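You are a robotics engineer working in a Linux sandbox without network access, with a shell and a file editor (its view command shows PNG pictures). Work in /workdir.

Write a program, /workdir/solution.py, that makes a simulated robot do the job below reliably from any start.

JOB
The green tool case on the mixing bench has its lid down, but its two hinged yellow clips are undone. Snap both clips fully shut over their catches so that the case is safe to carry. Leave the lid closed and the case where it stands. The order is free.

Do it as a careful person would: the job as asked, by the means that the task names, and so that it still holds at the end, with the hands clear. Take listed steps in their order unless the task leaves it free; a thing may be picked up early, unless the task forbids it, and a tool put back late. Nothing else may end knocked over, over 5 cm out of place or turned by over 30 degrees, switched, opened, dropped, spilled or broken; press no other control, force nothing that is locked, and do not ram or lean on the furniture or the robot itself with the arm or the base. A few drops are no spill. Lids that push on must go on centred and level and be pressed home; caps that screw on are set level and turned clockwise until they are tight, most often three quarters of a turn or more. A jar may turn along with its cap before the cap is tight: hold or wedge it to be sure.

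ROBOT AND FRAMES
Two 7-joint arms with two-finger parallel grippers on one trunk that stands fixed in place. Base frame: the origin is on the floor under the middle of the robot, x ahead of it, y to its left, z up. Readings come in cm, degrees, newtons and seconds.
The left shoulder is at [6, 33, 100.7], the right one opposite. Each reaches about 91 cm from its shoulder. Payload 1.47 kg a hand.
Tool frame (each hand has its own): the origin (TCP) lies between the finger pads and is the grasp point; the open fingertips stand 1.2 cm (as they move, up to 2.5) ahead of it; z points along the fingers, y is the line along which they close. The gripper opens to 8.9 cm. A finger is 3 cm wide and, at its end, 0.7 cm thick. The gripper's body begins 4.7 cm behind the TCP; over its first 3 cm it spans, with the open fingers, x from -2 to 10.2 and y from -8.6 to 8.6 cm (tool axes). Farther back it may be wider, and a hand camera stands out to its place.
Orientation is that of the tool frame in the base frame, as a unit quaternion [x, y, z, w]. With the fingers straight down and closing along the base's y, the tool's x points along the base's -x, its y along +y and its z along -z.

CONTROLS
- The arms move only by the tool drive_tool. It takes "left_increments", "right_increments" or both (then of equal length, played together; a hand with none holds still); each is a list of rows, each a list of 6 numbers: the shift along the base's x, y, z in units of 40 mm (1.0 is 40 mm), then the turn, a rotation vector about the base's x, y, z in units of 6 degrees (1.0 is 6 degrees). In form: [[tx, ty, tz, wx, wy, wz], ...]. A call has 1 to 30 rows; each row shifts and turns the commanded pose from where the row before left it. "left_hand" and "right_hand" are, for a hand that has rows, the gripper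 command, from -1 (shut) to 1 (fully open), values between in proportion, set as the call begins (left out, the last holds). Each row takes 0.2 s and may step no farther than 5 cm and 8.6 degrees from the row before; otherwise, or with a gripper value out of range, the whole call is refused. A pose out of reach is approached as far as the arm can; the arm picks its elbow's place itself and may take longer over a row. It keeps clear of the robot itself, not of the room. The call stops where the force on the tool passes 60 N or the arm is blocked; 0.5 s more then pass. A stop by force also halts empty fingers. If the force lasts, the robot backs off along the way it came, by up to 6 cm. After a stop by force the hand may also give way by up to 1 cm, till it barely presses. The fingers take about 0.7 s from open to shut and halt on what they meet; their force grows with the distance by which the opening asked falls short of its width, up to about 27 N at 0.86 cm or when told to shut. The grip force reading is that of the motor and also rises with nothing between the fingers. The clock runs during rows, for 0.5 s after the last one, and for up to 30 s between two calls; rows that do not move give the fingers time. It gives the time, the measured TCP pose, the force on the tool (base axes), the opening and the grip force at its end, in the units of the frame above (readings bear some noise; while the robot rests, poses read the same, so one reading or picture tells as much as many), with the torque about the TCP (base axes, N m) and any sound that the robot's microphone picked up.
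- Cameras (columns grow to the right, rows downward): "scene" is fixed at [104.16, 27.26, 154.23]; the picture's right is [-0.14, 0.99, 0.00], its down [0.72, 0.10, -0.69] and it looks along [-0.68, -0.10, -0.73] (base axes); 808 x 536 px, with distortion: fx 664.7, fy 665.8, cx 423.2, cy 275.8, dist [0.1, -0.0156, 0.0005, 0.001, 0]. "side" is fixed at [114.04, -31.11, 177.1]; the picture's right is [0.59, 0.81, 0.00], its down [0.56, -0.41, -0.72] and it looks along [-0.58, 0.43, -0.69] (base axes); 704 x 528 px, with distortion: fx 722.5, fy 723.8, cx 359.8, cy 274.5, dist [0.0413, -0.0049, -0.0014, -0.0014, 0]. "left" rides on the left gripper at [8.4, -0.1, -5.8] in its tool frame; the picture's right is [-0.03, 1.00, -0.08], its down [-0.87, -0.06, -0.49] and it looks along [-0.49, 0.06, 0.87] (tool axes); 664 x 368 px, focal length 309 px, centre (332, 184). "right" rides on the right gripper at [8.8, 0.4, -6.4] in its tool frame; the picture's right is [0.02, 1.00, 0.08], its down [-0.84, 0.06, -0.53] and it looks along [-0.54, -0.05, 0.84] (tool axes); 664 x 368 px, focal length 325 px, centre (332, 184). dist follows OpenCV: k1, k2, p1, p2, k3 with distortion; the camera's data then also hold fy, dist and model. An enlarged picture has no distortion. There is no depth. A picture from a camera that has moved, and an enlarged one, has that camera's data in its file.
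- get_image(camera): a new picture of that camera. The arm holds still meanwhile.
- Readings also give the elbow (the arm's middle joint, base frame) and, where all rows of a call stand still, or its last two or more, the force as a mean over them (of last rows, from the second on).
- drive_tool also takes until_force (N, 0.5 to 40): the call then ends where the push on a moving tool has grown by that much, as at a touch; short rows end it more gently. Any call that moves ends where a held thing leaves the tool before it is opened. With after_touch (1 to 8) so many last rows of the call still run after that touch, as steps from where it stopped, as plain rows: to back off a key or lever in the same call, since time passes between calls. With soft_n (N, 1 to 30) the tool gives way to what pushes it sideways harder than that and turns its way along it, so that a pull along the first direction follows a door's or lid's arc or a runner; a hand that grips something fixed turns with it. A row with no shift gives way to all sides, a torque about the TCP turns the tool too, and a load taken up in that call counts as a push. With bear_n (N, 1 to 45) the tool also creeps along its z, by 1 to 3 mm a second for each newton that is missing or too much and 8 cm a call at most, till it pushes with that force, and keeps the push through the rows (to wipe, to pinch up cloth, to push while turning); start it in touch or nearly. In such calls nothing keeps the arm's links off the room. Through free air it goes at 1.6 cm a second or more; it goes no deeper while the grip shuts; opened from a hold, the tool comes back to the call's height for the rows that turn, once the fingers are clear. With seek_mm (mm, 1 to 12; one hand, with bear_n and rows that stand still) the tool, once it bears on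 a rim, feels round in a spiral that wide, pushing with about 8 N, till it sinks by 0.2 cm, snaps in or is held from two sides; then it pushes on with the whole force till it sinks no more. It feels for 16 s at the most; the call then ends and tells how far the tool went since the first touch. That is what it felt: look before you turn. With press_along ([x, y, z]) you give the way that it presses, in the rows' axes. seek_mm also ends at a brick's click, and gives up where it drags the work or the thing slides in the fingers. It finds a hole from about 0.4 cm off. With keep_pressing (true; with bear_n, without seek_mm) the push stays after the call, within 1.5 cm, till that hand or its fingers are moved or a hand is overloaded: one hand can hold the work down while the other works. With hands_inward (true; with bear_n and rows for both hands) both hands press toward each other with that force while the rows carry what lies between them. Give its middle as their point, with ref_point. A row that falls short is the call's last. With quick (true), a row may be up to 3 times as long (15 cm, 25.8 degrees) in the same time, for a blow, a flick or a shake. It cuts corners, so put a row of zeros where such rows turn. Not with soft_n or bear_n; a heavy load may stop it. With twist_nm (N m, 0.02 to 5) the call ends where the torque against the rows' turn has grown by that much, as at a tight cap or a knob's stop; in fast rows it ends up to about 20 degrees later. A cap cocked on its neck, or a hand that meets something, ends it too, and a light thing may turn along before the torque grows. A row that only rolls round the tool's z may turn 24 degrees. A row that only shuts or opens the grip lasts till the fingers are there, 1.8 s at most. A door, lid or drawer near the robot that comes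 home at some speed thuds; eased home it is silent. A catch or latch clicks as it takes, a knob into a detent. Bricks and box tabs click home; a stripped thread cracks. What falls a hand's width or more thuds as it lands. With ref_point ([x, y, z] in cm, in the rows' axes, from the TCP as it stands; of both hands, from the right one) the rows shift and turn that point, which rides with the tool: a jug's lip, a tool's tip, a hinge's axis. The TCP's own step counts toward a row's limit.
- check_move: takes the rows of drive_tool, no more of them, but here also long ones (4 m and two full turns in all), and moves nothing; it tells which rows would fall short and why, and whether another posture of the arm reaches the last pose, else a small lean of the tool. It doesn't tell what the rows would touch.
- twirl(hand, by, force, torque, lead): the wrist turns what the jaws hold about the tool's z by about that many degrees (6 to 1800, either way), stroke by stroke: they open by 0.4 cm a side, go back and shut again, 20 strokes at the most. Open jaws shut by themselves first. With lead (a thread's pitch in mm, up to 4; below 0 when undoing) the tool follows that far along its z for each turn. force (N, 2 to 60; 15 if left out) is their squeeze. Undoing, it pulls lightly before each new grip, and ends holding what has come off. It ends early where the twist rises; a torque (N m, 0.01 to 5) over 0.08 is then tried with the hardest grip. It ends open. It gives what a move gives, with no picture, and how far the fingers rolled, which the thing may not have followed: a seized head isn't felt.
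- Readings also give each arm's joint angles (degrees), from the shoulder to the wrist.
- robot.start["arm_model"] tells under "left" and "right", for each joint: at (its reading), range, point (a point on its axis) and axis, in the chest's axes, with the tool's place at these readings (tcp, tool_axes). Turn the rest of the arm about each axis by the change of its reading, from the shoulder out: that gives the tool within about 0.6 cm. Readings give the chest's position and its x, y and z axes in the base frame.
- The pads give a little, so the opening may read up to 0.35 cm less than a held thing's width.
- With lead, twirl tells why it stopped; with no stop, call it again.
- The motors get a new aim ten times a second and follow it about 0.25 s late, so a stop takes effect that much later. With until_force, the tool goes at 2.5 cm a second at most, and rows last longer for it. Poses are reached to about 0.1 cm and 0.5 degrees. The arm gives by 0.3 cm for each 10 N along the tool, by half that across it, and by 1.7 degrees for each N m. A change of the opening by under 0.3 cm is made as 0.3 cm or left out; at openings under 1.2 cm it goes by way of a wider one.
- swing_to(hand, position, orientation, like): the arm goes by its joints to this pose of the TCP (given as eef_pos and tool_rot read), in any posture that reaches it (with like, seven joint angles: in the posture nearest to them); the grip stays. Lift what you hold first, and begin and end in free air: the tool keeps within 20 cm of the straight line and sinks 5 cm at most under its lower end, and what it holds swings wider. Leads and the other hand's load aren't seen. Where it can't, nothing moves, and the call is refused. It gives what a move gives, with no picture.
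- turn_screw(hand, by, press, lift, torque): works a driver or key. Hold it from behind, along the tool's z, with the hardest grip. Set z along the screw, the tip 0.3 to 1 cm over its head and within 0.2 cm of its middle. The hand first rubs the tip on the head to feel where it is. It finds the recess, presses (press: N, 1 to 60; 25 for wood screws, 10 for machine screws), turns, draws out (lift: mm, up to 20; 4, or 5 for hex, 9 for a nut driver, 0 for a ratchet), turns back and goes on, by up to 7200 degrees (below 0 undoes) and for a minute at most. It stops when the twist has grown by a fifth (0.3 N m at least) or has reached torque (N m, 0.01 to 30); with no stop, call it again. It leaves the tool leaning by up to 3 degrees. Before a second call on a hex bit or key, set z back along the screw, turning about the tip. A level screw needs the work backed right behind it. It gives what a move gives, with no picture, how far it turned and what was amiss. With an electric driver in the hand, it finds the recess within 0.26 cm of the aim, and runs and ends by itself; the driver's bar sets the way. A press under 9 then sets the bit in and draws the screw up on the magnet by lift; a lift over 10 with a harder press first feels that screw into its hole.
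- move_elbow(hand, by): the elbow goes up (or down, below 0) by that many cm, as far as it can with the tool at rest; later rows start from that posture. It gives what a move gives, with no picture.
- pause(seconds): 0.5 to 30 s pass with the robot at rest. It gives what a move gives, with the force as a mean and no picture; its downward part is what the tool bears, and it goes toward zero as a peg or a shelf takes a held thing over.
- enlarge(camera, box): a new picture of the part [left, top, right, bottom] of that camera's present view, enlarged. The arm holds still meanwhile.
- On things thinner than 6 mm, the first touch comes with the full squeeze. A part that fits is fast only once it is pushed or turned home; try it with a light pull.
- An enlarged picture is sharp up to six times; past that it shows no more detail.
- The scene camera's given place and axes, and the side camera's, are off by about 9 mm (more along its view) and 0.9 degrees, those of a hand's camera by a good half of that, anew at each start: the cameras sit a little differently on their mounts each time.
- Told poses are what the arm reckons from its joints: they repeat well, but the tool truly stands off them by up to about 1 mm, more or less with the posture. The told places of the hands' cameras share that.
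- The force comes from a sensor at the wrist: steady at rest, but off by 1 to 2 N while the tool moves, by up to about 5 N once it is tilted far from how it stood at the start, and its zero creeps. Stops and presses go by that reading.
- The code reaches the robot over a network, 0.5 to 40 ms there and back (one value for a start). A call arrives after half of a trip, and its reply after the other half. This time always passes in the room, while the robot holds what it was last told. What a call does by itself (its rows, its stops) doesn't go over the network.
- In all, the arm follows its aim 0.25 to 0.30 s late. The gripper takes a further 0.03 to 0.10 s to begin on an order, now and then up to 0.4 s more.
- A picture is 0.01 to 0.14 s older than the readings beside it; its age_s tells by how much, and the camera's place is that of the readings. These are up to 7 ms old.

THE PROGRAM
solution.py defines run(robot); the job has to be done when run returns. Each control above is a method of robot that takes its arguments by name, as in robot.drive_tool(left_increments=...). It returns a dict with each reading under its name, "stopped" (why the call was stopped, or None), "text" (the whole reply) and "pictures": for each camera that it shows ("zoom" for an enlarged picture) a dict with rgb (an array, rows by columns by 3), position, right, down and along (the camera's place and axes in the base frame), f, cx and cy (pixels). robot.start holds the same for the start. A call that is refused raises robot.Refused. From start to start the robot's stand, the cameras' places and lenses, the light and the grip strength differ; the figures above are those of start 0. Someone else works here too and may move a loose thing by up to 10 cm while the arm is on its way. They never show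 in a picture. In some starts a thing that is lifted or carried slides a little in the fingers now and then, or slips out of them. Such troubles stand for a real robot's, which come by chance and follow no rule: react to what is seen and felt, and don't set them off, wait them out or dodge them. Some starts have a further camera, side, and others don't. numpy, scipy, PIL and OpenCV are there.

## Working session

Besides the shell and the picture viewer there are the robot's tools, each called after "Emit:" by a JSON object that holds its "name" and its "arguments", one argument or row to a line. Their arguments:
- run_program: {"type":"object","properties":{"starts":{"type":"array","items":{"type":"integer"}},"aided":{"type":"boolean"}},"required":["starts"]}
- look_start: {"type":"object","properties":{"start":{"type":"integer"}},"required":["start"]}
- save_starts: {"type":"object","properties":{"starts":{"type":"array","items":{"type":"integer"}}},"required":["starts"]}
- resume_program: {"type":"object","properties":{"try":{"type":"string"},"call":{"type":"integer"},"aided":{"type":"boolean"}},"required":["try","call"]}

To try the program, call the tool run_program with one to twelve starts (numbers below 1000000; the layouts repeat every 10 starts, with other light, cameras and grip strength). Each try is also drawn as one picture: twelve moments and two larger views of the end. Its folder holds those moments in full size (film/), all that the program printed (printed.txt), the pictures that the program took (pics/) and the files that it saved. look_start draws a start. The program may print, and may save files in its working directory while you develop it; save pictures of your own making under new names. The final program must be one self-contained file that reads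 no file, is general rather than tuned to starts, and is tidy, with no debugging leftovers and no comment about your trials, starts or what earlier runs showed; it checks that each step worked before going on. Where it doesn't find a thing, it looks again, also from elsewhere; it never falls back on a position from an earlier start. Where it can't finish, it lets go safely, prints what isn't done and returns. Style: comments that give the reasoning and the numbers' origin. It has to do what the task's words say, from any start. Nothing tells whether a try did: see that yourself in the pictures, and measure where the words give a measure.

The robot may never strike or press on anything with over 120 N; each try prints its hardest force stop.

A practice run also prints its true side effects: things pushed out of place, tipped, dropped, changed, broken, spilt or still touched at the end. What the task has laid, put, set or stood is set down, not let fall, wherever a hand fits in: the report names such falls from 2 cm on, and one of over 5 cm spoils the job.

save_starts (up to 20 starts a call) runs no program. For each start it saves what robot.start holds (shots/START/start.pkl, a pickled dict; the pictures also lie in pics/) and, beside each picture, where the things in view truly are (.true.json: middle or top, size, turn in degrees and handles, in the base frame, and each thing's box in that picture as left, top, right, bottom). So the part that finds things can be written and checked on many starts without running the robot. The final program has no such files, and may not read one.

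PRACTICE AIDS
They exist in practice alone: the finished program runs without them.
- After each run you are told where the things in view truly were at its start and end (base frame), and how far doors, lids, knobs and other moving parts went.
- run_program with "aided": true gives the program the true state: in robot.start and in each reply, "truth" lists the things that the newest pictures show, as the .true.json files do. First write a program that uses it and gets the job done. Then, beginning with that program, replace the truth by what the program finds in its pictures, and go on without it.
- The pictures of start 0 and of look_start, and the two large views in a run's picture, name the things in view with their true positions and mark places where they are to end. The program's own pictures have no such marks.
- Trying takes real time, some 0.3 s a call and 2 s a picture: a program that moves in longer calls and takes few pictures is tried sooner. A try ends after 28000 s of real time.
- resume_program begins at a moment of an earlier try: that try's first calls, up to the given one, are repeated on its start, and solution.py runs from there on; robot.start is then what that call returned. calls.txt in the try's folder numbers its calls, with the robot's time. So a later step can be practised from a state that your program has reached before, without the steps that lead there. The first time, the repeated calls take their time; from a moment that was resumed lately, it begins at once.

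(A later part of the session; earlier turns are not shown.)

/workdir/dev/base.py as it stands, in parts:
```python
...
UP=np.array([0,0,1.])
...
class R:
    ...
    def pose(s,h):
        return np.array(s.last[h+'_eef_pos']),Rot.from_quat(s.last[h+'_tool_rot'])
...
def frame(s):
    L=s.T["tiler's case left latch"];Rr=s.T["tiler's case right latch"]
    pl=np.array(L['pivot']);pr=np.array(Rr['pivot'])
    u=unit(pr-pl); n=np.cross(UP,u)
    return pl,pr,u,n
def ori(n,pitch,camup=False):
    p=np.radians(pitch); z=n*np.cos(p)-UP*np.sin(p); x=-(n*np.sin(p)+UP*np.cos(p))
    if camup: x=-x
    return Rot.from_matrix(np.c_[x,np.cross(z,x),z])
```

Emit:
{"name": "run_program", "arguments": {
  "starts": [8,18,4,14],
  "aided": true
}}

```text
start 8: the program ran to its end; ended at 29 s after 28 calls; force stops 0; side effects: none; picture: runs/003_start8/film.png
truly, at the start (base frame, cm): tiler's case left latch middle [48.8, 1.1, 91.1], turned to 80.0 degrees (shut 0.0, open 80.0); tiler's case right latch middle [53.8, -18.7, 91.1], turned to 80.0 degrees (shut 0.0, open 80.0); mixing scale tare button middle [47.7, 32.6, 87.9], slid to -0.0 (shut 0.0, open 0.2); tiler's case lid middle [65.1, -5.4, 95.4], turned to -0.0 degrees (shut 0.0, open 105.0); mixing scale middle [57.5, 35.7, 86.8], turned -105.0 degrees; tiler's case middle [65.3, -5.3, 89.3], turned -76.0 degrees
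truly, at the end (base frame, cm): tiler's case left latch middle [49.4, 0.8, 91.1], turned to 80.0 degrees (shut 0.0, open 80.0); tiler's case right latch middle [56.4, -18.4, 92.5], turned to 6.7 degrees (shut 0.0, open 80.0); tiler's case lid middle [65.8, -5.1, 95.4], turned to -0.0 degrees (shut 0.0, open 105.0); tiler's case middle [66.0, -5.1, 89.3], turned -74.0 degrees; mixing scale tare button middle [47.7, 32.6, 87.9], slid to -0.0 (shut 0.0, open 0.2); primer pot middle [91.6, 6.9, 91.0], turned 15.0 degrees; mixing scale middle [57.5, 35.7, 86.8], turned -105.0 degrees; paint pot middle [92.8, -9.6, 91.5], turned -41.0 degrees; plaster pot middle [92.6, 28.6, 90.5], turned -15.0 degrees
truly, parts that move: tiler's case left latch turns from 0 (shut) to 80 (open) degrees: 80 at the start, 80 to 80 on the way, 80 at the end; tiler's case right latch turns from 0 (shut) to 80 (open) degrees: 80 at the start, 4.6 to 80 on the way, 6.7 at the end; mixing scale tare button slides from 0 (shut) to 2 (open) mm: -0 at the start, -0 to -0 on the way, -0 at the end; tiler's case lid turns from 0 (shut) to 105 (open) degrees: -0 at the start, -0 to -0 on the way, -0 at the end
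40}
0 out 0.87 up 2.91 F n -0.8 u -0.1 z -0.3 G n -11.2 u -10.8 z 39.5 at 8.94 -10.01 7.76 None 13.8 [55.5, -18.3, 90.7] {'left_still pressing with': 40}
1 out 0.76 up 2.98 F n -0.7 u 0.0 z -0.2 G n -11.1 u -10.8 z 39.4 at 8.93 -10.00 7.76 None 11.2 [55.5, -18.3, 90.7] {'left_still pressing with': 40}
2 out 0.64 up 2.95 F n -0.6 u -0.4 z 0.0 G n -11.1 u -10.7 z 39.4 at 8.93 -10.00 7.76 None 8.9 [55.5, -18.3, 90.7] {'left_still pressing with': 40}
3 out 0.56 up 3.00 F n -0.8 u -0.5 z 0.0 G n -11.0 u -10.5 z 39.3 at 8.94 -9.99 7.76 None 7.7 [55.5, -18.3, 90.7] {'left_still pressing with': 40}
4 out 0.49 up 3.03 F n -5.0 u 0.3 z 1.6 G n -10.4 u -10.4 z 39.1 at 8.94 -9.99 7.76 None 6.3 [55.5, -18.3, 90.7] {'left_still pressing with': 40}
5 out 0.46 up 3.04 F n -7.5 u -0.2 z 2.3 G n -10.3 u -10.2 z 39.0 at 8.94 -9.99 7.76 None 6.1 [55.6, -18.3, 90.7] {'left_still pressing with': 40}
6 out 0.44 up 3.04 F n -11.5 u 0.7 z 3.5 G n -9.9 u -10.1 z 38.8 at 8.94 -9.99 7.76 None 5.7 [55.6, -18.3, 90.7] {'left_still pressing with': 40}
7 out 0.39 up 3.05 F n -15.8 u 1.1 z 4.7 G n -9.5 u -9.7 z 38.7 at 8.95 -9.99 7.76 None 5.3 [55.6, -18.3, 90.7] {'left_still pressing with': 40}
8 out 0.38 up 3.05 F n -16.4 u 1.1 z 4.8 G n -9.3 u -9.5 z 38.6 at 8.95 -9.99 7.76 None 5.2 [55.6, -18.3, 90.7] {'left_still pressing with': 40}
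9 out 0.28 up 3.05 F n -18.6 u 1.6 z 5.4 G n -7.8 u -8.4 z 38.1 at 9.01 -9.99 7.76 None 5.0 [55.7, -18.3, 90.7] {'left_still pressing with': 40}
10 out 0.17 up 3.03 F n -18.7 u 1.6 z 5.7 G n -7.6 u -8.3 z 38.1 at 9.06 -9.96 7.76 None 4.9 [55.8, -18.3, 90.7] {'left_still pressing with': 40}
11 out 0.05 up 3.04 F n -18.7 u 1.5 z 5.6 G n -6.4 u -7.4 z 37.9 at 9.12 -9.92 7.75 None 5.0 [55.9, -18.3, 90.7] {'left_still pressing with': 40}
12 out -0.03 up 3.04 F n -20.8 u 3.1 z 6.5 G n -5.3 u -6.6 z 37.6 at 9.16 -9.91 7.75 None 4.8 [56.0, -18.4, 90.7] {'left_still pressing with': 40}
13 out -0.10 up 3.03 F n -21.7 u 3.0 z 7.0 G n -4.7 u -6.2 z 38.4 at 9.18 -9.91 7.76 None 4.7 [56.1, -18.4, 90.7] {'left_still pressing with': 40}
14 out -0.23 up 3.05 F n -22.9 u 4.5 z 7.4 G n -3.9 u -5.6 z 38.2 at 9.23 -9.89 7.76 None 4.6 [56.2, -18.4, 90.7] {'left_still pressing with': 40}
15 out -0.63 up 3.04 F n -13.7 u 3.7 z 4.2 G n -2.1 u -5.9 z 38.0 at 9.36 -9.94 7.75 None 5.4 [56.6, -18.3, 90.7] {'left_still pressing with': 40}
back out 5.63 up 5.91 F n -0.5 u 0.3 z -0.5 G n -2.5 u -6.3 z 38.4 at 9.37 -9.94 7.74 None 6.7 [56.6, -18.3, 90.7] {'left_still pressing with': 40}

start 18: the program ran to its end; ended at 31 s after 28 calls; force stops 0; side effects: none; picture: runs/003_start18/film.png
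truly, at the start (base frame, cm): tiler's case left latch middle [48.8, 1.1, 91.1], turned to 80.0 degrees (shut 0.0, open 80.0); tiler's case right latch middle [53.8, -18.7, 91.1], turned to 80.0 degrees (shut 0.0, open 80.0); tiler's case lid middle [65.1, -5.4, 95.4], turned to -0.0 degrees (shut 0.0, open 105.0); mixing scale tare button middle [47.7, 32.6, 87.9], slid to -0.0 (shut 0.0, open 0.2); tiler's case middle [65.3, -5.3, 89.3], turned -76.0 degrees; mixing scale middle [57.5, 35.7, 86.8], turned -105.0 degrees
truly, at the end (base frame, cm): tiler's case left latch middle [49.5, 0.8, 91.1], turned to 80.0 degrees (shut 0.0, open 80.0); tiler's case right latch middle [56.6, -18.4, 92.5], turned to 6.7 degrees (shut 0.0, open 80.0); tiler's case lid middle [65.9, -5.2, 95.4], turned to -0.0 degrees (shut 0.0, open 105.0); tiler's case middle [66.1, -5.1, 89.3], turned -74.0 degrees; mixing scale tare button middle [47.7, 32.6, 87.9], slid to -0.0 (shut 0.0, open 0.2); primer pot middle [91.6, 6.9, 91.0], turned 15.0 degrees; mixing scale middle [57.5, 35.7, 86.8], turned -105.0 degrees; paint pot middle [92.8, -9.6, 91.5], turned -41.0 degrees; plaster pot middle [92.6, 28.6, 90.5], turned -15.0 degrees
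truly, parts that move: tiler's case left latch turns from 0 (shut) to 80 (open) degrees: 80 at the start, 80 to 80 on the way, 80 at the end; tiler's case right latch turns from 0 (shut) to 80 (open) degrees: 80 at the start, 5.9 to 80 on the way, 6.7 at the end; tiler's case lid turns from 0 (shut) to 105 (open) degrees: -0 at the start, -0 to -0 on the way, -0 at the end; mixing scale tare button slides from 0 (shut) to 2 (open) mm: -0 at the start, -0 to -0 on the way, -0 at the end
t_still pressing with': 40}
0 out 0.75 up 3.02 F n -0.8 u 0.3 z 0.0 G n -7.6 u -7.5 z 38.1 at 9.12 -9.95 7.71 None 12.5 [55.6, -18.3, 90.7] {'left_still pressing with': 40}
1 out 0.72 up 3.06 F n -0.9 u -0.4 z -0.3 G n -7.6 u -7.5 z 38.2 at 9.12 -9.95 7.71 None 11.8 [55.6, -18.3, 90.7] {'left_still pressing with': 40}
2 out 0.55 up 3.04 F n -0.5 u -0.6 z -0.4 G n -7.7 u -7.4 z 38.1 at 9.13 -9.95 7.71 None 9.0 [55.6, -18.3, 90.7] {'left_still pressing with': 40}
3 out 0.43 up 3.06 F n -1.7 u -0.4 z 0.5 G n -7.3 u -7.2 z 37.9 at 9.13 -9.95 7.71 None 6.6 [55.6, -18.3, 90.7] {'left_still pressing with': 40}
4 out 0.39 up 3.01 F n -3.9 u -0.2 z 1.3 G n -6.8 u -6.9 z 37.9 at 9.13 -9.94 7.71 None 6.4 [55.6, -18.3, 90.7] {'left_still pressing with': 40}
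5 out 0.32 up 3.04 F n -4.4 u -0.3 z 0.5 G n -6.2 u -6.2 z 37.7 at 9.20 -9.93 7.72 None 6.4 [55.7, -18.3, 90.7] {'left_still pressing with': 40}
6 out 0.23 up 3.03 F n -6.2 u 0.6 z 2.1 G n -5.2 u -5.0 z 38.2 at 9.26 -9.90 7.73 None 6.2 [55.8, -18.4, 90.7] {'left_still pressing with': 40}
7 out 0.18 up 3.03 F n -6.6 u 0.3 z 1.4 G n -5.0 u -4.8 z 38.2 at 9.28 -9.89 7.73 None 6.2 [55.8, -18.4, 90.7] {'left_still pressing with': 40}
8 out 0.00 up 2.98 F n -7.5 u 1.3 z 2.7 G n -3.2 u -3.9 z 37.4 at 9.32 -9.85 7.72 None 6.1 [56.0, -18.4, 90.7] {'left_still pressing with': 40}
9 out -0.09 up 2.96 F n -8.3 u 1.8 z 2.2 G n -3.4 u -4.2 z 38.8 at 9.36 -9.84 7.72 None 6.1 [56.1, -18.4, 90.7] {'left_still pressing with': 40}
10 out -0.17 up 2.96 F n -8.4 u 1.8 z 2.2 G n -2.7 u -3.7 z 38.6 at 9.40 -9.85 7.74 None 6.1 [56.2, -18.4, 90.7] {'left_still pressing with': 40}
11 out -0.33 up 2.97 F n -8.1 u 2.0 z 2.0 G n -1.3 u -2.8 z 38.0 at 9.49 -9.82 7.74 None 6.1 [56.4, -18.4, 90.7] {'left_still pressing with': 40}
12 out -0.35 up 2.98 F n -9.3 u 2.3 z 2.8 G n -1.2 u -2.8 z 38.2 at 9.49 -9.82 7.74 None 6.0 [56.4, -18.4, 90.7] {'left_still pressing with': 40}
13 out -0.61 up 2.95 F n -6.6 u 2.2 z 1.3 G n 0.6 u -2.1 z 37.5 at 9.58 -9.84 7.73 None 6.2 [56.6, -18.4, 90.7] {'left_still pressing with': 40}
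14 out -0.63 up 2.95 F n -10.5 u 2.6 z 3.4 G n -0.4 u -3.1 z 38.7 at 9.58 -9.84 7.73 None 6.0 [56.7, -18.4, 90.7] {'left_still pressing with': 40}
15 out -0.76 up 2.95 F n -9.9 u 2.8 z 2.5 G n 0.8 u -2.8 z 38.8 at 9.65 -9.83 7.72 None 5.9 [56.8, -18.4, 90.7] {'left_still pressing with': 40}
back out 5.69 up 6.05 F n -0.0 u -0.4 z 0.4 G n 0.3 u -3.4 z 39.1 at 9.65 -9.83 7.72 None 6.7 [56.8, -18.4, 90.7] {'left_still pressing with': 40}

start 4: the program ran to its end; ended at 31 s after 28 calls; force stops 0; side effects: none; picture: runs/003_start4/film.png
truly, at the start (base frame, cm): tiler's case left latch middle [51.3, 4.8, 91.7], turned to 80.0 degrees (shut 0.0, open 80.0); tiler's case right latch middle [58.1, -14.5, 91.7], turned to 80.0 degrees (shut 0.0, open 80.0); mixing scale tare button middle [45.8, 32.6, 88.5], slid to -0.0 (shut 0.0, open 0.2); mixing scale middle [53.5, 39.4, 87.5], turned -81.0 degrees; tiler's case lid middle [68.0, -0.2, 96.1], turned to -0.0 degrees (shut 0.0, open 105.0); tiler's case middle [68.2, -0.1, 90.0], turned -71.0 degrees
truly, at the end (base frame, cm): tiler's case left latch middle [51.5, 4.3, 91.7], turned to 80.0 degrees (shut 0.0, open 80.0); tiler's case right latch middle [60.7, -14.0, 93.2], turned to 6.7 degrees (shut 0.0, open 80.0); tiler's case lid middle [68.5, 0.2, 96.1], turned to -0.0 degrees (shut 0.0, open 105.0); tiler's case middle [68.7, 0.3, 90.0], turned -68.0 degrees; primer pot middle [86.3, 17.7, 91.6], turned -51.0 degrees; mixing scale tare button middle [45.8, 32.6, 88.5], slid to -0.0 (shut 0.0, open 0.2); mixing scale middle [53.5, 39.4, 87.5], turned -81.0 degrees; paint pot middle [96.9, -8.7, 92.1], turned 45.0 degrees; plaster pot middle [93.5, 33.8, 91.1], turned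 38.0 degrees
truly, parts that move: tiler's case left latch turns from 0 (shut) to 80 (open) degrees: 80 at the start, 80 to 80 on the way, 80 at the end; tiler's case right latch turns from 0 (shut) to 80 (open) degrees: 80 at the start, 6.2 to 80 on the way, 6.7 at the end; mixing scale tare button slides from 0 (shut) to 2 (open) mm: -0 at the start, -0 to -0 on the way, -0 at the end; tiler's case lid turns from 0 (shut) to 105 (open) degrees: -0 at the start, -0 to -0 on the way, -0 at the end
{'left_still pressing with': 40}
0 out 0.93 up 3.01 F n -0.7 u 0.3 z 0.3 G n -6.5 u -5.6 z 38.6 at 9.19 -9.87 7.71 None 15.6 [59.9, -14.0, 91.4] {'left_still pressing with': 40}
1 out 0.84 up 3.00 F n -0.8 u -0.6 z -0.2 G n -6.6 u -5.6 z 38.9 at 9.19 -9.87 7.71 None 14.1 [59.9, -14.0, 91.4] {'left_still pressing with': 40}
2 out 0.68 up 3.00 F n -0.4 u 0.2 z 0.3 G n -6.4 u -5.6 z 38.9 at 9.20 -9.87 7.71 None 11.1 [59.9, -14.0, 91.4] {'left_still pressing with': 40}
3 out 0.63 up 3.03 F n -0.8 u 0.2 z 0.4 G n -6.3 u -5.6 z 38.8 at 9.20 -9.87 7.71 None 10.2 [59.9, -14.0, 91.4] {'left_still pressing with': 40}
4 out 0.48 up 3.00 F n -0.4 u -0.0 z 0.0 G n -6.3 u -5.5 z 38.7 at 9.19 -9.86 7.71 None 7.5 [59.9, -14.0, 91.4] {'left_still pressing with': 40}
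5 out 0.38 up 3.01 F n -1.8 u 0.1 z 0.4 G n -5.5 u -4.8 z 38.2 at 9.21 -9.88 7.73 None 6.6 [60.0, -14.0, 91.4] {'left_still pressing with': 40}
6 out 0.27 up 3.04 F n -4.3 u 0.3 z 1.0 G n -3.9 u -3.6 z 37.7 at 9.26 -9.85 7.74 None 6.4 [60.1, -14.0, 91.4] {'left_still pressing with': 40}
7 out 0.18 up 3.01 F n -5.6 u 0.8 z 1.6 G n -3.1 u -2.9 z 37.4 at 9.30 -9.84 7.74 None 6.3 [60.2, -14.0, 91.4] {'left_still pressing with': 40}
8 out 0.05 up 3.04 F n -6.5 u 1.2 z 2.7 G n -2.4 u -3.4 z 38.6 at 9.36 -9.82 7.74 None 6.3 [60.3, -14.0, 91.4] {'left_still pressing with': 40}
9 out -0.01 up 3.05 F n -7.0 u 2.1 z 3.0 G n -1.7 u -3.1 z 38.6 at 9.38 -9.81 7.74 None 6.3 [60.4, -14.0, 91.4] {'left_still pressing with': 40}
10 out -0.21 up 3.02 F n -5.8 u 2.3 z 1.8 G n -0.3 u -2.3 z 38.1 at 9.49 -9.82 7.75 None 6.3 [60.6, -13.9, 91.4] {'left_still pressing with': 40}
11 out -0.22 up 3.01 F n -5.6 u 1.4 z 0.5 G n -0.3 u -2.3 z 38.4 at 9.49 -9.82 7.75 None 6.3 [60.6, -13.9, 91.4] {'left_still pressing with': 40}
12 out -0.36 up 2.99 F n -7.1 u 2.1 z 1.2 G n 0.9 u -1.8 z 37.9 at 9.54 -9.82 7.75 None 6.2 [60.7, -13.9, 91.4] {'left_still pressing with': 40}
13 out -0.50 up 2.98 F n -7.0 u 1.8 z 1.3 G n 2.0 u -1.5 z 37.7 at 9.57 -9.82 7.73 None 6.3 [60.8, -13.9, 91.4] {'left_still pressing with': 40}
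14 out -0.58 up 2.99 F n -8.2 u 2.4 z 3.2 G n 1.9 u -1.4 z 38.8 at 9.59 -9.83 7.73 None 6.2 [60.9, -13.9, 91.4] {'left_still pressing with': 40}
15 out -0.74 up 2.99 F n -7.3 u 1.7 z 2.8 G n 2.4 u -1.5 z 38.9 at 9.66 -9.87 7.76 None 6.2 [61.1, -13.8, 91.4] {'left_still pressing with': 40}
back out 5.92 up 6.05 F n -0.3 u -0.2 z 0.2 G n 2.2 u -2.3 z 39.1 at 9.66 -9.87 7.75 None 6.7 [61.1, -13.8, 91.4] {'left_still pressing with': 40}

start 14: the program ran to its end; ended at 32 s after 28 calls; force stops 0; side effects: none; picture: runs/003_start14/film.png
truly, at the start (base frame, cm): tiler's case left latch middle [51.3, 4.8, 91.7], turned to 80.0 degrees (shut 0.0, open 80.0); tiler's case right latch middle [58.1, -14.5, 91.7], turned to 80.0 degrees (shut 0.0, open 80.0); tiler's case lid middle [68.0, -0.2, 96.1], turned to -0.0 degrees (shut 0.0, open 105.0); mixing scale tare button middle [45.8, 32.6, 88.5], slid to -0.0 (shut 0.0, open 0.2); tiler's case middle [68.2, -0.1, 90.0], turned -71.0 degrees
truly, at the end (base frame, cm): tiler's case left latch middle [51.7, 4.6, 91.7], turned to 80.0 degrees (shut 0.0, open 80.0); tiler's case right latch middle [60.4, -13.9, 93.2], turned to 0.0 degrees (shut 0.0, open 80.0); tiler's case lid middle [68.5, 0.0, 96.1], turned to -0.0 degrees (shut 0.0, open 105.0); tiler's case middle [68.7, 0.0, 90.0], turned -70.0 degrees; primer pot middle [86.3, 17.7, 91.6], turned -51.0 degrees; mixing scale tare button middle [45.8, 32.6, 88.5], slid to -0.0 (shut 0.0, open 0.2); mixing scale middle [53.5, 39.4, 87.5], turned -81.0 degrees; plaster pot middle [93.5, 33.8, 91.1], turned 38.0 degrees
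truly, parts that move: tiler's case left latch turns from 0 (shut) to 80 (open) degrees: 80 at the start, 80 to 80 on the way, 80 at the end; tiler's case right latch turns from 0 (shut) to 80 (open) degrees: 80 at the start, -0 to 80 on the way, 0 at the end; tiler's case lid turns from 0 (shut) to 105 (open) degrees: -0 at the start, -0 to -0 on the way, -0 at the end; mixing scale tare button slides from 0 (shut) to 2 (open) mm: -0 at the start, -0 to -0 on the way, -0 at the end
ng with': 40}
3 out 0.57 up 2.99 F n -0.3 u -0.3 z -0.2 G n -10.2 u -10.3 z 39.1 at 9.00 -10.03 7.74 None 7.7 [59.8, -13.9, 91.4] {'left_still pressing with': 40}
4 out 0.42 up 2.96 F n -2.4 u 0.5 z 0.7 G n -9.6 u -10.1 z 39.0 at 9.01 -10.02 7.74 None 5.5 [59.8, -13.9, 91.4] {'left_still pressing with': 40}
5 out 0.39 up 2.96 F n -3.4 u 0.8 z 0.3 G n -9.6 u -10.0 z 38.9 at 9.01 -10.02 7.74 None 4.9 [59.8, -13.9, 91.4] {'left_still pressing with': 40}
6 out 0.35 up 2.98 F n -4.1 u 0.6 z 0.4 G n -9.6 u -10.1 z 39.0 at 9.00 -10.01 7.74 None 4.2 [59.8, -13.9, 91.4] {'left_still pressing with': 40}
7 out 0.19 up 2.99 F n -3.8 u 0.0 z 0.7 G n -9.6 u -9.9 z 38.9 at 9.00 -10.01 7.74 None 1.2 [59.8, -13.9, 91.4] {'left_still pressing with': 40}
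8 out 0.13 up 2.94 F n -8.2 u 0.5 z 2.4 G n -9.0 u -9.8 z 38.8 at 9.01 -10.01 7.74 None -0.0 [59.8, -13.9, 91.4] {'left_still pressing with': 40, 'heard': 'click'}
clock: 24.2
left_eef_pos: [61.56, 8.12, 99.14]
left_tool_rot: [0.001, 1.0, -0.005, 0.004]
left_wrist_force: [-11.7, 6.3, 38.8]
left_still pressing with: 40
left_moment: [0.15, 0.83, -0.11]
left_width: ...  130.1]
right joints allow a turn about the tool's z of: [350.0, -40.0]
chest position: [-0.15, -0.0, 100.68]
chest axes: [[1.0, 0.0, 0.0014], [0.0, 1.0, 0.0001], [-0.0014, -0.0001, 1.0]]
heard: click
9 out 0.09 up 2.92 F n -12.2 u 0.8 z 3.3 G n -8.7 u -9.4 z 38.5 at 9.01 -10.01 7.74 None -0.0 [59.8, -13.9, 91.4] {'left_still pressing with': 40}
10 out 0.08 up 2.93 F n -17.2 u 1.3 z 5.3 G n -8.3 u -9.3 z 38.2 at 9.01 -10.01 7.74 None -0.0 [59.8, -13.9, 91.4] {'left_still pressing with': 40}
11 out -0.12 up 2.89 F n -22.7 u 1.8 z 8.4 G n -5.6 u -7.3 z 37.3 at 9.09 -9.99 7.75 None -0.0 [60.0, -13.9, 91.4] {'left_still pressing with': 40}
12 out -0.20 up 2.86 F n -23.9 u 1.4 z 9.4 G n -4.9 u -7.1 z 38.3 at 9.13 -9.98 7.75 None -0.0 [60.1, -13.9, 91.4] {'left_still pressing with': 40}
13 out -0.35 up 2.86 F n -25.1 u 2.5 z 9.7 G n -3.9 u -6.4 z 38.0 at 9.19 -9.94 7.76 None -0.0 [60.3, -13.9, 91.4] {'left_still pressing with': 40}
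14 out -0.50 up 2.82 F n -23.7 u 2.1 z 9.9 G n -2.7 u -5.9 z 37.7 at 9.24 -9.94 7.76 None -0.0 [60.4, -13.9, 91.4] {'left_still pressing with': 40}
15 out -0.51 up 2.81 F n -24.2 u 3.3 z 9.1 G n -3.3 u -5.9 z 38.8 at 9.24 -9.94 7.76 None -0.0 [60.4, -13.9, 91.4] {'left_still pressing with': 40}
back out 5.61 up 6.28 F n -0.1 u -0.4 z -0.2 G n -4.9 u -7.8 z 40.1 at 9.25 -9.94 7.74 None 0.0 [60.4, -13.9, 91.4] {'left_still pressing with': 40}
```

```bash
cd /workdir; cat >> dev/base.py <<'E'
class C(R):
    """tracks commanded poses, logs"""
    def __init__(s,robot):
        s.log=[]; s.tag=''
        super().__init__(robot)
        s.cmd={h:s.pose(h) for h in('left','right')}
    def note(s,o):
        super().note(o)
        s.log.append((s.tag,{k:v for k,v in o.items() if k not in('pictures','truth','text')},dict(s.T)))
        return o
    def save(s): pickle.dump(s.log,open('log.pkl','wb'))
    def mv(s,goals,step=3.0,deg=7,grip={},still=0,**kw):
        D={}
        for h,(p,Q) in goals.items():
            p0,R0=s.cmd[h]; Q=R0 if Q is None else Q
            D[h]=(np.array(p)-p0,(Q*R0.inv()).as_rotvec(degrees=True)); s.cmd[h]=(np.array(p,float),Q)
        n=int(max(max(1,np.ceil(np.linalg.norm(d)/step),np.ceil(np.linalg.norm(w)/deg)) for d,w in D.values()))
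        rows={h:[list(map(float,np.r_[d/4/n,w/6/n]))]*n+[[0]*6]*still for h,(d,w) in D.items()}
        for i in range(0,n+still,30):
            a={h+'_increments':r[i:i+30] for h,r in rows.items()}
            a.update({h+'_hand':g for h,g in grip.items()})
            o=s.note(s.r.drive_tool(**a,**kw))
            if o['stopped']:
                if 'until_force' not in kw: print(s.tag,'STOP',o['stopped'])
                for h in goals: s.cmd[h]=s.pose(h)
                break
        return o
    def by(s,**d):
        kw={k:d.pop(k) for k in list(d) if k not in('left','right')}
        return s.mv({h:(s.cmd[h][0]+v,None) for h,v in d.items()},**kw)
    def F(s,h): return np.array(s.last[h+'_wrist_force'])
E
cat dev/base.py > solution.py; cat >> solution.py <<'E'
def run(robot):
    s=C(robot)
    pl,pr,u,n=frame(s)
    P=pl; name="tiler's case left latch"
    Rm=ori(n,58)
    corner=np.array([-1.5,0,2.5])
    def tcp(out,up): return P-n*out+UP*up-Rm.apply(corner)
    H=P+n*15
    Rh=ori(n,80); tip=Rh.apply([0,0,2.5])
    s.mv({'left':(H+UP*12-tip,Rh)},grip={'left':-1})
    s.mv({'left':(H+UP*7-tip,Rh)})
    rows=s.rows('right',tcp(8,8),Rm,step=20,deg=90)
    o=robot.check_move(right_increments=rows); open('check.txt','w').write(repr({k:v for k,v in o.items() if k!='truth'}))
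    rows=s.rows('right',tcp(-14,12),Rm,step=20,deg=90)+[[20,0,0,0,0,0]]
    o=robot.check_move(right_increments=rows); open('check.txt','a').write('\n'+repr({k:v for k,v in o.items() if k!='truth'}))
    s.mv({'right':(tcp(8,8),Rm)},grip={'right':-1})
    s.mv({'right':(tcp(6,-1.8),Rm)})
    for a in [(2.8,-1.8),(2.5,2.5),(.8,3.3)]:
        s.mv({'right':(tcp(*a),Rm)},step=1)
    s.tag='free'
    for i in range(5): s.by(right=n*.12,still=2)
    s.by(right=-n*.4)
    s.tag='touch'
    s.by(left=-UP*3,step=.4,until_force=3)
    for N in (15,48):
        s.tag='press%d'%N
        for i in range(5):
            e=N-s.F('left')[2]
            if abs(e)<1.5: break
            s.by(left=-UP*np.clip(e*.025,-.5,.5)+n*s.F('left').dot(n)*.015,still=2)
        s.tag='sq%d'%N
        rel0=(s.pose('left')[0]-np.array(s.T[name]['pivot']))@n
        for i in range(25):
            e=N-s.F('left')[2]
            o=s.by(left=-UP*e*.015-n*.08,right=n*.06,still=2)
            rel=(s.pose('left')[0]-np.array(s.T[name]['pivot']))@n
            if o['stopped'] or rel0-rel>.5 or np.linalg.norm(s.F('right'))>52 or np.linalg.norm(s.F('left'))>57: break
    s.tag='end'
    s.by(right=-n*1,left=n*.7)
    s.by(right=-n*4,left=UP*5)
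    s.save()
E
```

```text
(no output)
```

Emit:
{"name": "run_program", "arguments": {
  "starts": [8,4],
  "aided": true
}}

```text
start 8: the program ran to its end; ended at 57 s after 47 calls; force stops 0; side effects: none; picture: runs/004_start8/film.png
truly, at the start (base frame, cm): tiler's case left latch middle [48.8, 1.1, 91.1], turned to 80.0 degrees (shut 0.0, open 80.0); tiler's case right latch middle [53.8, -18.7, 91.1], turned to 80.0 degrees (shut 0.0, open 80.0); mixing scale tare button middle [47.7, 32.6, 87.9], slid to -0.0 (shut 0.0, open 0.2); tiler's case lid middle [65.1, -5.4, 95.4], turned to -0.0 degrees (shut 0.0, open 105.0); mixing scale middle [57.5, 35.7, 86.8], turned -105.0 degrees; tiler's case middle [65.3, -5.3, 89.3], turned -76.0 degrees
truly, at the end (base frame, cm): tiler's case left latch middle [50.5, 1.6, 92.5], turned to 6.7 degrees (shut 0.0, open 80.0); tiler's case right latch middle [53.9, -18.6, 91.1], turned to 80.0 degrees (shut 0.0, open 80.0); tiler's case lid middle [65.2, -5.3, 95.4], turned to -0.0 degrees (shut 0.0, open 105.0); tiler's case middle [65.4, -5.3, 89.3], turned -76.0 degrees; mixing scale tare button middle [47.7, 32.6, 87.9], slid to -0.0 (shut 0.0, open 0.2); mixing scale middle [57.5, 35.7, 86.8], turned -105.0 degrees; plaster pot middle [92.6, 28.6, 90.5], turned -15.0 degrees
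truly, parts that move: tiler's case left latch turns from 0 (shut) to 80 (open) degrees: 80 at the start, 4.5 to 80 on the way, 6.7 at the end; tiler's case right latch turns from 0 (shut) to 80 (open) degrees: 80 at the start, 80 to 80 on the way, 80 at the end; mixing scale tare button slides from 0 (shut) to 2 (open) mm: -0 at the start, -0 to -0 on the way, -0 at the end; tiler's case lid turns from 0 (shut) to 105 (open) degrees: -0 at the start, -0 to -0 on the way, -0 at the end
sq48 STOP stopped in row 3 (left hand): the arm was blocked; the commanded pose is now the measured one

start 4: the program ran to its end; ended at 51 s after 44 calls; force stops 0; side effects: none; picture: runs/004_start4/film.png
truly, at the start (base frame, cm): tiler's case left latch middle [51.3, 4.8, 91.7], turned to 80.0 degrees (shut 0.0, open 80.0); tiler's case right latch middle [58.1, -14.5, 91.7], turned to 80.0 degrees (shut 0.0, open 80.0); mixing scale tare button middle [45.8, 32.6, 88.5], slid to -0.0 (shut 0.0, open 0.2); mixing scale middle [53.5, 39.4, 87.5], turned -81.0 degrees; tiler's case lid middle [68.0, -0.2, 96.1], turned to -0.0 degrees (shut 0.0, open 105.0); tiler's case middle [68.2, -0.1, 90.0], turned -71.0 degrees
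truly, at the end (base frame, cm): tiler's case left latch middle [53.3, 5.5, 93.2], turned to 6.7 degrees (shut 0.0, open 80.0); tiler's case right latch middle [58.3, -14.3, 91.7], turned to 80.0 degrees (shut 0.0, open 80.0); tiler's case lid middle [68.5, -0.1, 96.1], turned to -0.0 degrees (shut 0.0, open 105.0); tiler's case middle [68.7, -0.1, 90.0], turned -71.0 degrees; primer pot middle [86.3, 17.7, 91.6], turned -51.0 degrees; mixing scale tare button middle [45.8, 32.6, 88.5], slid to -0.0 (shut 0.0, open 0.2); mixing scale middle [53.5, 39.4, 87.5], turned -81.0 degrees; paint pot middle [96.9, -8.7, 92.1], turned 45.0 degrees; plaster pot middle [93.5, 33.8, 91.1], turned 38.0 degrees
truly, parts that move: tiler's case left latch turns from 0 (shut) to 80 (open) degrees: 80 at the start, 5.5 to 80 on the way, 6.7 at the end; tiler's case right latch turns from 0 (shut) to 80 (open) degrees: 80 at the start, 80 to 80 on the way, 80 at the end; mixing scale tare button slides from 0 (shut) to 2 (open) mm: -0 at the start, -0 to -0 on the way, -0 at the end; tiler's case lid turns from 0 (shut) to 105 (open) degrees: -0 at the start, -0 to -0 on the way, -0 at the end
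sq48 STOP stopped in row 3 (left hand): the arm was blocked; the commanded pose is now the measured one
```

```bash
cd /workdir; cat > dev/show.py <<'E'
import sys,pickle,numpy as np
UP=np.array([0,0,1.])
log=pickle.load(open(sys.argv[1]+'/log.pkl','rb')); side=sys.argv[2] if len(sys.argv)>2 else 'left'
T=log[0][2]; pl=np.array(T["tiler's case left latch"]['pivot']);pr=np.array(T["tiler's case right latch"]['pivot'])
u=(pr-pl)/np.linalg.norm(pr-pl); n=np.cross(UP,u); M=np.array([n,u,UP]); P=pl if side=='left' else pr
f=lambda v,k=1:' '.join('%.*f'%(k,x) for x in v)
for tag,o,T in log:
    if not tag or 'left_eef_pos' not in o: continue
    t=T[f"tiler's case {side} latch"]
    print(tag,'R',f(M@o['right_wrist_force']),'@',f(M@(o['right_eef_pos']-P),2),'L',f(M@o['left_wrist_force']),'@',f(M@(o['left_eef_pos']-P),2),'|',t['now'],f((M@(t['pivot']-P))[:2]),o.get('heard',''),o['stopped'] or '')
E
d=$(ls -d runs/*_start4 | tail -1); cat $d/check.txt; echo; python3 dev/show.py $d
```

```text
{'stopped': None, 'text': 'every row is in reach', 'every row is in reach': '', 'pictures': {}}
{'stopped': None, 'text': 'right hand would fall short: row 3, 4 (row 3: the arm would meet the other arm; short by 8.4 cm and 8.0 degrees; no clear posture reaches the last pose from here)', 'right hand would fall short': 'row 3, 4 (row 3: the arm would meet the other arm; short by 8.4 cm and 8.0 degrees; no clear posture reaches the last pose from here)', 'pictures': {}}
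free R -0.4 0.4 0.5 @ -3.31 -0.02 4.60 L -0.1 -0.3 0.2 @ 14.58 0.05 9.46 | 8.2 0.0 0.0  
free R -1.5 0.3 0.2 @ -3.21 -0.03 4.62 L 0.0 -0.3 0.3 @ 14.58 0.05 9.46 | 6.6 0.0 0.0  
free R -2.4 -0.6 0.3 @ -3.16 -0.05 4.65 L -0.1 -0.3 0.2 @ 14.58 0.04 9.46 | 6.5 0.0 -0.1  
free R -2.5 -0.8 0.5 @ -3.00 -0.06 4.66 L 0.0 -0.3 0.2 @ 14.57 0.03 9.47 | 6.5 0.3 -0.1  
free R -3.0 -0.9 0.3 @ -2.89 -0.07 4.67 L -0.1 -0.4 0.2 @ 14.57 0.04 9.47 | 6.5 0.3 -0.1  
free R -0.4 -0.1 -0.3 @ -3.23 0.04 4.61 L 0.1 -0.3 0.1 @ 14.58 0.04 9.46 | 6.7 0.3 -0.1  
touch R -0.0 0.1 0.2 @ -3.25 0.01 4.60 L -0.2 -0.7 0.6 @ 14.59 0.06 7.96 | 6.7 0.3 -0.1  stopped in row 6 (left hand): the force on the tool changed by as much as was asked; the commanded pose now lies on the row's line, as far along as the tool got
press15 R -0.1 -0.0 -0.1 @ -3.26 0.00 4.61 L -1.5 -1.6 5.3 @ 14.60 0.05 7.96 | 6.7 0.3 -0.1  
press15 R -0.1 -0.0 0.0 @ -3.27 0.00 4.61 L -2.4 -2.3 7.7 @ 14.59 0.05 7.96 | 6.7 0.3 -0.1  
press15 R -0.2 0.0 -0.1 @ -3.27 0.00 4.62 L -3.2 -2.8 10.3 @ 14.59 0.05 7.96 | 6.7 0.3 -0.1  
press15 R 0.0 -0.1 0.0 @ -3.27 0.00 4.61 L -0.8 -2.0 11.2 @ 14.58 0.05 7.96 | 6.7 0.3 -0.1  
press15 R -0.1 0.1 0.0 @ -3.27 0.00 4.62 L -1.0 -2.3 12.5 @ 14.58 0.05 7.96 | 6.7 0.3 -0.1  
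sq15 R 0.1 0.1 -0.2 @ -3.27 0.00 4.62 L -1.0 -2.1 12.4 @ 14.58 0.05 7.96 | 6.7 0.3 -0.1  
sq15 R -0.3 0.1 0.2 @ -3.13 -0.04 4.61 L 1.6 -1.6 12.7 @ 14.57 0.04 7.96 | 6.7 0.3 -0.1  
sq15 R -0.2 0.2 0.0 @ -3.07 0.01 4.64 L 3.7 -0.3 12.0 @ 14.56 0.04 7.97 | 6.7 0.3 -0.1  
sq15 R -0.3 0.3 0.1 @ -3.07 0.01 4.65 L 3.9 -1.3 13.2 @ 14.56 0.04 7.97 | 6.7 0.3 -0.1  
sq15 R -0.7 0.1 0.2 @ -2.95 -0.01 4.64 L 5.2 -0.3 12.4 @ 14.52 0.04 7.98 | 6.7 0.3 -0.1  
sq15 R -2.4 -1.0 0.0 @ -2.94 -0.01 4.65 L 6.0 0.3 12.3 @ 14.52 0.04 7.98 | 6.6 0.3 -0.1  
sq15 R -4.9 0.3 0.8 @ -2.94 -0.01 4.65 L 8.2 0.6 13.1 @ 14.49 0.04 7.98 | 6.3 0.3 -0.1  
sq15 R -6.4 -0.2 1.1 @ -2.93 -0.01 4.66 L 8.8 0.9 12.7 @ 14.49 0.04 7.98 | 6.2 0.3 -0.1  
sq15 R -6.4 0.2 1.0 @ -2.93 -0.01 4.66 L 9.1 0.2 12.8 @ 14.37 0.01 7.98 | 6.2 0.3 -0.1  
sq15 R -10.6 1.2 3.0 @ -2.91 -0.01 4.66 L 9.8 0.8 13.6 @ 14.27 -0.02 7.96 | 5.8 0.3 -0.1  
sq15 R -10.3 1.3 3.1 @ -2.91 -0.01 4.66 L 9.7 0.7 13.9 @ 14.21 -0.03 7.99 | 5.8 0.3 -0.1  
sq15 R -12.9 1.1 3.3 @ -2.90 -0.01 4.66 L 9.9 0.8 14.2 @ 14.15 -0.05 7.96 | 5.6 0.3 -0.1  
sq15 R -14.3 2.3 3.5 @ -2.87 -0.02 4.67 L 9.8 0.2 13.9 @ 14.03 -0.06 7.97 | 5.5 0.3 -0.1  
press48 R -12.0 1.7 2.9 @ -2.82 -0.05 4.67 L 5.9 -1.8 20.3 @ 14.11 -0.07 7.98 | 5.7 0.3 -0.1  
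press48 R -10.6 1.5 2.3 @ -2.79 -0.06 4.67 L 3.2 -3.8 26.6 @ 14.15 -0.06 7.97 | 5.8 0.3 -0.1  
press48 R -9.2 1.0 1.5 @ -2.73 -0.06 4.68 L 0.7 -5.6 32.8 @ 14.23 -0.03 7.95 | 5.9 0.3 -0.1  
press48 R -7.5 0.9 1.0 @ -2.69 -0.05 4.67 L -0.8 -6.6 37.6 @ 14.27 -0.02 7.95 | 6.0 0.5 -0.2  
press48 R -7.4 1.1 0.9 @ -2.69 -0.05 4.67 L -0.4 -6.3 39.8 @ 14.27 -0.02 7.95 | 6.1 0.5 -0.2  
sq48 R -7.3 1.1 0.9 @ -2.68 -0.05 4.67 L -0.7 -7.9 42.2 @ 14.27 -0.02 7.95 | 6.1 0.5 -0.2  
sq48 R -10.1 1.1 1.9 @ -2.67 -0.04 4.66 L 1.5 -6.1 41.6 @ 14.27 -0.03 7.95 | 5.8 0.5 -0.2  
sq48 R -3.4 -0.6 1.5 @ -2.64 -0.02 4.65 L 0.2 -0.6 1.9 @ 14.31 0.03 8.01 | 6.5 0.6 -0.1  stopped in row 3 (left hand): the arm was blocked; the commanded pose is now the measured one
end R 0.1 0.3 -0.1 @ -3.59 0.02 4.62 L -2.2 -0.4 3.4 @ 14.98 0.05 7.99 | 6.7 0.6 -0.1  
end R 0.3 0.4 0.2 @ -7.59 -0.02 4.66 L 0.0 0.0 -0.7 @ 15.05 -0.01 12.79 | 6.7 0.6 -0.1  
```

```bash
cd /workdir; cat dev/base.py > solution.py; cat >> solution.py <<'E'
def run(robot):
    s=C(robot)
    pl,pr,u,n=frame(s)
    P=pl; name="tiler's case left latch"
    Rm=ori(n,58)
    corner=np.array([-1.5,0,2.5])
    def tcp(out,up): return P-n*out+UP*up-Rm.apply(corner)
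    H=P+n*15
    Rh=ori(n,80); tip=Rh.apply([0,0,2.5])
    s.mv({'left':(H+UP*12-tip,Rh)},grip={'left':-1})
    s.mv({'left':(H+UP*7-tip,Rh)})
    s.mv({'right':(tcp(8,8),Rm)},grip={'right':-1})
    s.mv({'right':(tcp(6,-1.8),Rm)})
    for a in [(2.8,-1.8),(2.5,2.5),(.8,3.6)]:
        s.mv({'right':(tcp(*a),Rm)},step=1)
    s.tag='free'
    s.by(right=n*.5,step=.1,still=2)
    s.tag='touch'
    s.by(left=-UP*3,step=.4,until_force=3)
    row=lambda v:[list(map(float,np.r_[v/4,0,0,0]))]
    Z=[[0]*6]
    s.tag='b15'
    s.note(robot.drive_tool(left_increments=Z*3+row(-n*.2)*10+Z*2,bear_n=15,keep_pressing=True))
    s.tag='b45'
    s.note(robot.drive_tool(left_increments=Z*3,bear_n=45,keep_pressing=True))
    s.tag='pull'
    s.note(robot.drive_tool(left_increments=row(-n*.2)*8+Z*2,bear_n=45,keep_pressing=True))
    s.tag='push'
    rel0=(s.pose('left')[0]-np.array(s.T[name]['pivot']))@n
    for i in range(25):
        o=s.by(right=n*.15,still=2)
        rel=(s.pose('left')[0]-np.array(s.T[name]['pivot']))@n
        if o['stopped'] or rel0-rel>.5 or np.linalg.norm(s.F('right'))>54 or s.T[name]['now']<1: break
    s.tag='end'
    s.by(right=-n*1)
    s.by(right=-n*4,left=UP*5)
    s.save()
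E
```

```text
(no output)
```

Emit:
{"name": "run_program", "arguments": {
  "starts": [8,4],
  "aided": true
}}

```text
start 8: the program ran to its end; ended at 39 s after 25 calls; force stops 0; side effects: none; picture: runs/005_start8/film.png
truly, at the start (base frame, cm): tiler's case left latch middle [48.8, 1.1, 91.1], turned to 80.0 degrees (shut 0.0, open 80.0); tiler's case right latch middle [53.8, -18.7, 91.1], turned to 80.0 degrees (shut 0.0, open 80.0); mixing scale tare button middle [47.7, 32.6, 87.9], slid to -0.0 (shut 0.0, open 0.2); tiler's case lid middle [65.1, -5.4, 95.4], turned to -0.0 degrees (shut 0.0, open 105.0); mixing scale middle [57.5, 35.7, 86.8], turned -105.0 degrees; tiler's case middle [65.3, -5.3, 89.3], turned -76.0 degrees
truly, at the end (base frame, cm): tiler's case left latch middle [50.9, 1.9, 92.5], turned to 8.0 degrees (shut 0.0, open 80.0); tiler's case right latch middle [54.0, -18.4, 91.1], turned to 80.0 degrees (shut 0.0, open 80.0); tiler's case lid middle [65.5, -5.2, 95.4], turned to -0.0 degrees (shut 0.0, open 105.0); tiler's case middle [65.7, -5.2, 89.3], turned -77.0 degrees; mixing scale tare button middle [47.7, 32.6, 87.9], slid to -0.0 (shut 0.0, open 0.2); mixing scale middle [57.5, 35.7, 86.8], turned -105.0 degrees; plaster pot middle [92.6, 28.6, 90.5], turned -15.0 degrees
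truly, parts that move: tiler's case left latch turns from 0 (shut) to 80 (open) degrees: 80 at the start, 5.4 to 80 on the way, 8 at the end; tiler's case right latch turns from 0 (shut) to 80 (open) degrees: 80 at the start, 80 to 80 on the way, 80 at the end; mixing scale tare button slides from 0 (shut) to 2 (open) mm: -0 at the start, -0 to -0 on the way, -0 at the end; tiler's case lid turns from 0 (shut) to 105 (open) degrees: -0 at the start, -0 to -0 on the way, -0 at the end

start 4: the program ran to its end; ended at 31 s after 20 calls; force stops 0; side effects: none; picture: runs/005_start4/film.png
truly, at the start (base frame, cm): tiler's case left latch middle [51.3, 4.8, 91.7], turned to 80.0 degrees (shut 0.0, open 80.0); tiler's case right latch middle [58.1, -14.5, 91.7], turned to 80.0 degrees (shut 0.0, open 80.0); mixing scale tare button middle [45.8, 32.6, 88.5], slid to -0.0 (shut 0.0, open 0.2); mixing scale middle [53.5, 39.4, 87.5], turned -81.0 degrees; tiler's case lid middle [68.0, -0.2, 96.1], turned to -0.0 degrees (shut 0.0, open 105.0); tiler's case middle [68.2, -0.1, 90.0], turned -71.0 degrees
truly, at the end (base frame, cm): tiler's case left latch middle [52.9, 5.5, 93.2], turned to 6.8 degrees (shut 0.0, open 80.0); tiler's case right latch middle [58.0, -14.3, 91.7], turned to 80.0 degrees (shut 0.0, open 80.0); tiler's case lid middle [68.1, 0.0, 96.1], turned to -0.0 degrees (shut 0.0, open 105.0); tiler's case middle [68.3, 0.0, 90.0], turned -71.0 degrees; primer pot middle [86.3, 17.7, 91.6], turned -51.0 degrees; mixing scale tare button middle [45.8, 32.6, 88.5], slid to -0.0 (shut 0.0, open 0.2); mixing scale middle [53.5, 39.4, 87.5], turned -81.0 degrees; paint pot middle [96.9, -8.7, 92.1], turned 45.0 degrees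; plaster pot middle [93.5, 33.8, 91.1], turned 38.0 degrees
truly, parts that move: tiler's case left latch turns from 0 (shut) to 80 (open) degrees: 80 at the start, 6.2 to 80 on the way, 6.8 at the end; tiler's case right latch turns from 0 (shut) to 80 (open) degrees: 80 at the start, 80 to 80 on the way, 80 at the end; mixing scale tare button slides from 0 (shut) to 2 (open) mm: -0 at the start, -0 to -0 on the way, -0 at the end; tiler's case lid turns from 0 (shut) to 105 (open) degrees: -0 at the start, -0 to -0 on the way, -0 at the end
```

```bash
cd /workdir; for s in 8 4; do d=$(ls -d runs/*_start$s | tail -1); python3 dev/show.py $d | cut -c1-150; done
```

```text
free R -8.3 1.2 3.1 @ -3.15 0.00 5.02 L 0.5 -0.3 0.3 @ 14.55 0.07 9.45 | 5.8 0.0 -0.1  
touch R -1.9 -0.1 -0.1 @ -3.20 0.00 5.02 L 0.2 -0.6 1.0 @ 14.50 0.06 8.00 | 6.5 0.0 -0.1  stopped in row 6 (left hand): the force on the tool changed 
b15 R -2.8 0.1 -0.3 @ -3.20 0.00 5.02 L 17.3 3.0 17.0 @ 14.11 -0.06 8.02 | 6.4 0.0 -0.1  
b45 R -0.3 -0.3 -0.2 @ -3.18 -0.05 5.12 L 3.0 -7.5 39.2 @ 14.12 -0.07 8.00 | 6.7 0.0 -0.1  
pull R -1.6 -0.2 0.5 @ -3.19 0.03 5.04 L -0.7 -0.8 2.4 @ 13.94 -0.05 8.06 | 6.5 0.0 -0.1  stopped in row 10 (left hand): the arm was blocked; the comm
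push R -3.8 0.7 1.1 @ -3.16 0.02 5.05 L 0.1 -0.1 1.7 @ 14.00 -0.09 8.06 | 6.3 0.0 -0.1  
push R -8.6 1.6 2.1 @ -3.09 -0.00 5.07 L 0.9 -0.1 1.3 @ 14.01 -0.11 8.06 | 5.8 0.0 -0.1  
push R -9.0 1.5 2.2 @ -3.07 -0.02 5.07 L 1.3 -0.5 1.4 @ 14.01 -0.11 8.06 | 5.7 0.0 -0.1  
push R -7.5 0.7 3.7 @ -2.72 -0.08 5.27 L 0.8 -0.5 1.4 @ 13.99 -0.10 8.06 | 5.9 0.0 -0.1  
push R -9.4 1.3 4.1 @ -2.71 -0.08 5.28 L 0.9 -0.4 1.3 @ 13.99 -0.10 8.07 | 5.7 0.0 -0.1  
push R -9.1 0.2 5.4 @ -2.53 -0.14 5.38 L 0.8 -0.4 1.3 @ 14.00 -0.11 8.06 | 5.8 0.1 -0.1  
push R -11.1 1.1 5.5 @ -2.49 -0.15 5.39 L 1.1 -0.4 1.2 @ 13.99 -0.10 8.07 | 5.5 0.1 -0.1  
push R -11.9 0.3 7.0 @ -2.29 -0.21 5.41 L 0.9 -0.3 1.2 @ 13.98 -0.10 8.07 | 5.5 0.2 -0.1  
push R -12.0 0.4 7.4 @ -2.17 -0.23 5.41 L 0.9 -0.3 1.2 @ 13.98 -0.10 8.07 | 5.5 0.4 -0.2  
push R -12.4 0.0 7.3 @ -2.02 -0.27 5.44 L 0.9 -0.5 1.3 @ 13.99 -0.11 8.07 | 5.4 0.5 -0.2  
push R -12.2 0.2 7.2 @ -1.85 -0.28 5.45 L 0.9 -0.3 1.2 @ 13.98 -0.10 8.07 | 5.4 0.6 -0.3  
end R -0.3 0.1 1.9 @ -2.40 -0.01 5.22 L 0.2 -0.5 1.4 @ 13.99 -0.10 8.06 | 7.2 0.6 -0.3  
end R -0.0 0.2 0.2 @ -6.50 -0.00 4.97 L 0.7 -0.3 0.0 @ 14.03 -0.05 12.96 | 8.0 0.6 -0.3  
free R -3.3 -0.5 2.6 @ -2.98 -0.04 5.01 L -0.3 -0.2 0.1 @ 14.56 0.03 9.44 | 6.5 0.1 -0.1  
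touch R -0.6 0.3 0.6 @ -2.97 0.02 5.01 L 0.0 -0.6 0.5 @ 14.57 0.06 7.95 | 6.7 0.1 -0.1  stopped in row 6 (left hand): the force on the tool changed by
b15 R -5.8 1.2 2.7 @ -3.20 -0.09 5.16 L 11.4 -0.1 16.4 @ 13.75 -0.06 7.98 | 6.2 -0.3 -0.0  
b45 R -3.7 1.0 1.9 @ -3.20 -0.09 5.16 L -1.7 -8.3 39.1 @ 13.76 -0.08 7.95 | 6.4 -0.3 -0.0  
pull R -1.1 0.6 1.4 @ -3.17 -0.02 5.27 L -0.0 0.4 1.6 @ 13.56 -0.02 8.02 | 6.6 -0.4 -0.0  stopped in row 10 (left hand): the arm was blocked; the comm
push R -3.0 0.8 2.3 @ -3.13 -0.03 5.27 L 0.1 1.1 2.5 @ 13.60 -0.05 8.02 | 6.5 -0.4 -0.0  
push R -4.5 0.7 2.6 @ -3.02 -0.11 5.30 L 1.2 0.4 2.5 @ 13.65 -0.13 8.01 | 6.4 -0.4 -0.1  
push R -5.1 0.1 2.6 @ -2.94 -0.14 5.29 L 1.5 -0.1 2.4 @ 13.68 -0.16 8.02 | 6.3 -0.3 -0.2  
push R -5.8 0.1 3.2 @ -2.79 -0.20 5.30 L 1.7 -0.5 2.3 @ 13.68 -0.17 8.02 | 6.3 -0.2 -0.2  
push R -5.7 -0.5 3.3 @ -2.60 -0.24 5.32 L 1.7 -0.7 2.3 @ 13.68 -0.17 8.02 | 6.2 -0.0 -0.2  
push R -5.4 -0.1 3.1 @ -2.45 -0.27 5.34 L 1.8 -0.8 2.6 @ 13.66 -0.16 8.01 | 6.3 0.2 -0.3  
end R -0.1 0.1 0.1 @ -3.28 -0.04 5.12 L 1.6 -1.0 2.7 @ 13.66 -0.16 8.01 | 6.8 0.2 -0.3  
end R -0.3 0.1 0.1 @ -7.29 -0.01 5.11 L -0.1 -0.6 -0.7 @ 13.60 -0.14 12.87 | 6.8 0.2 -0.3  
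```

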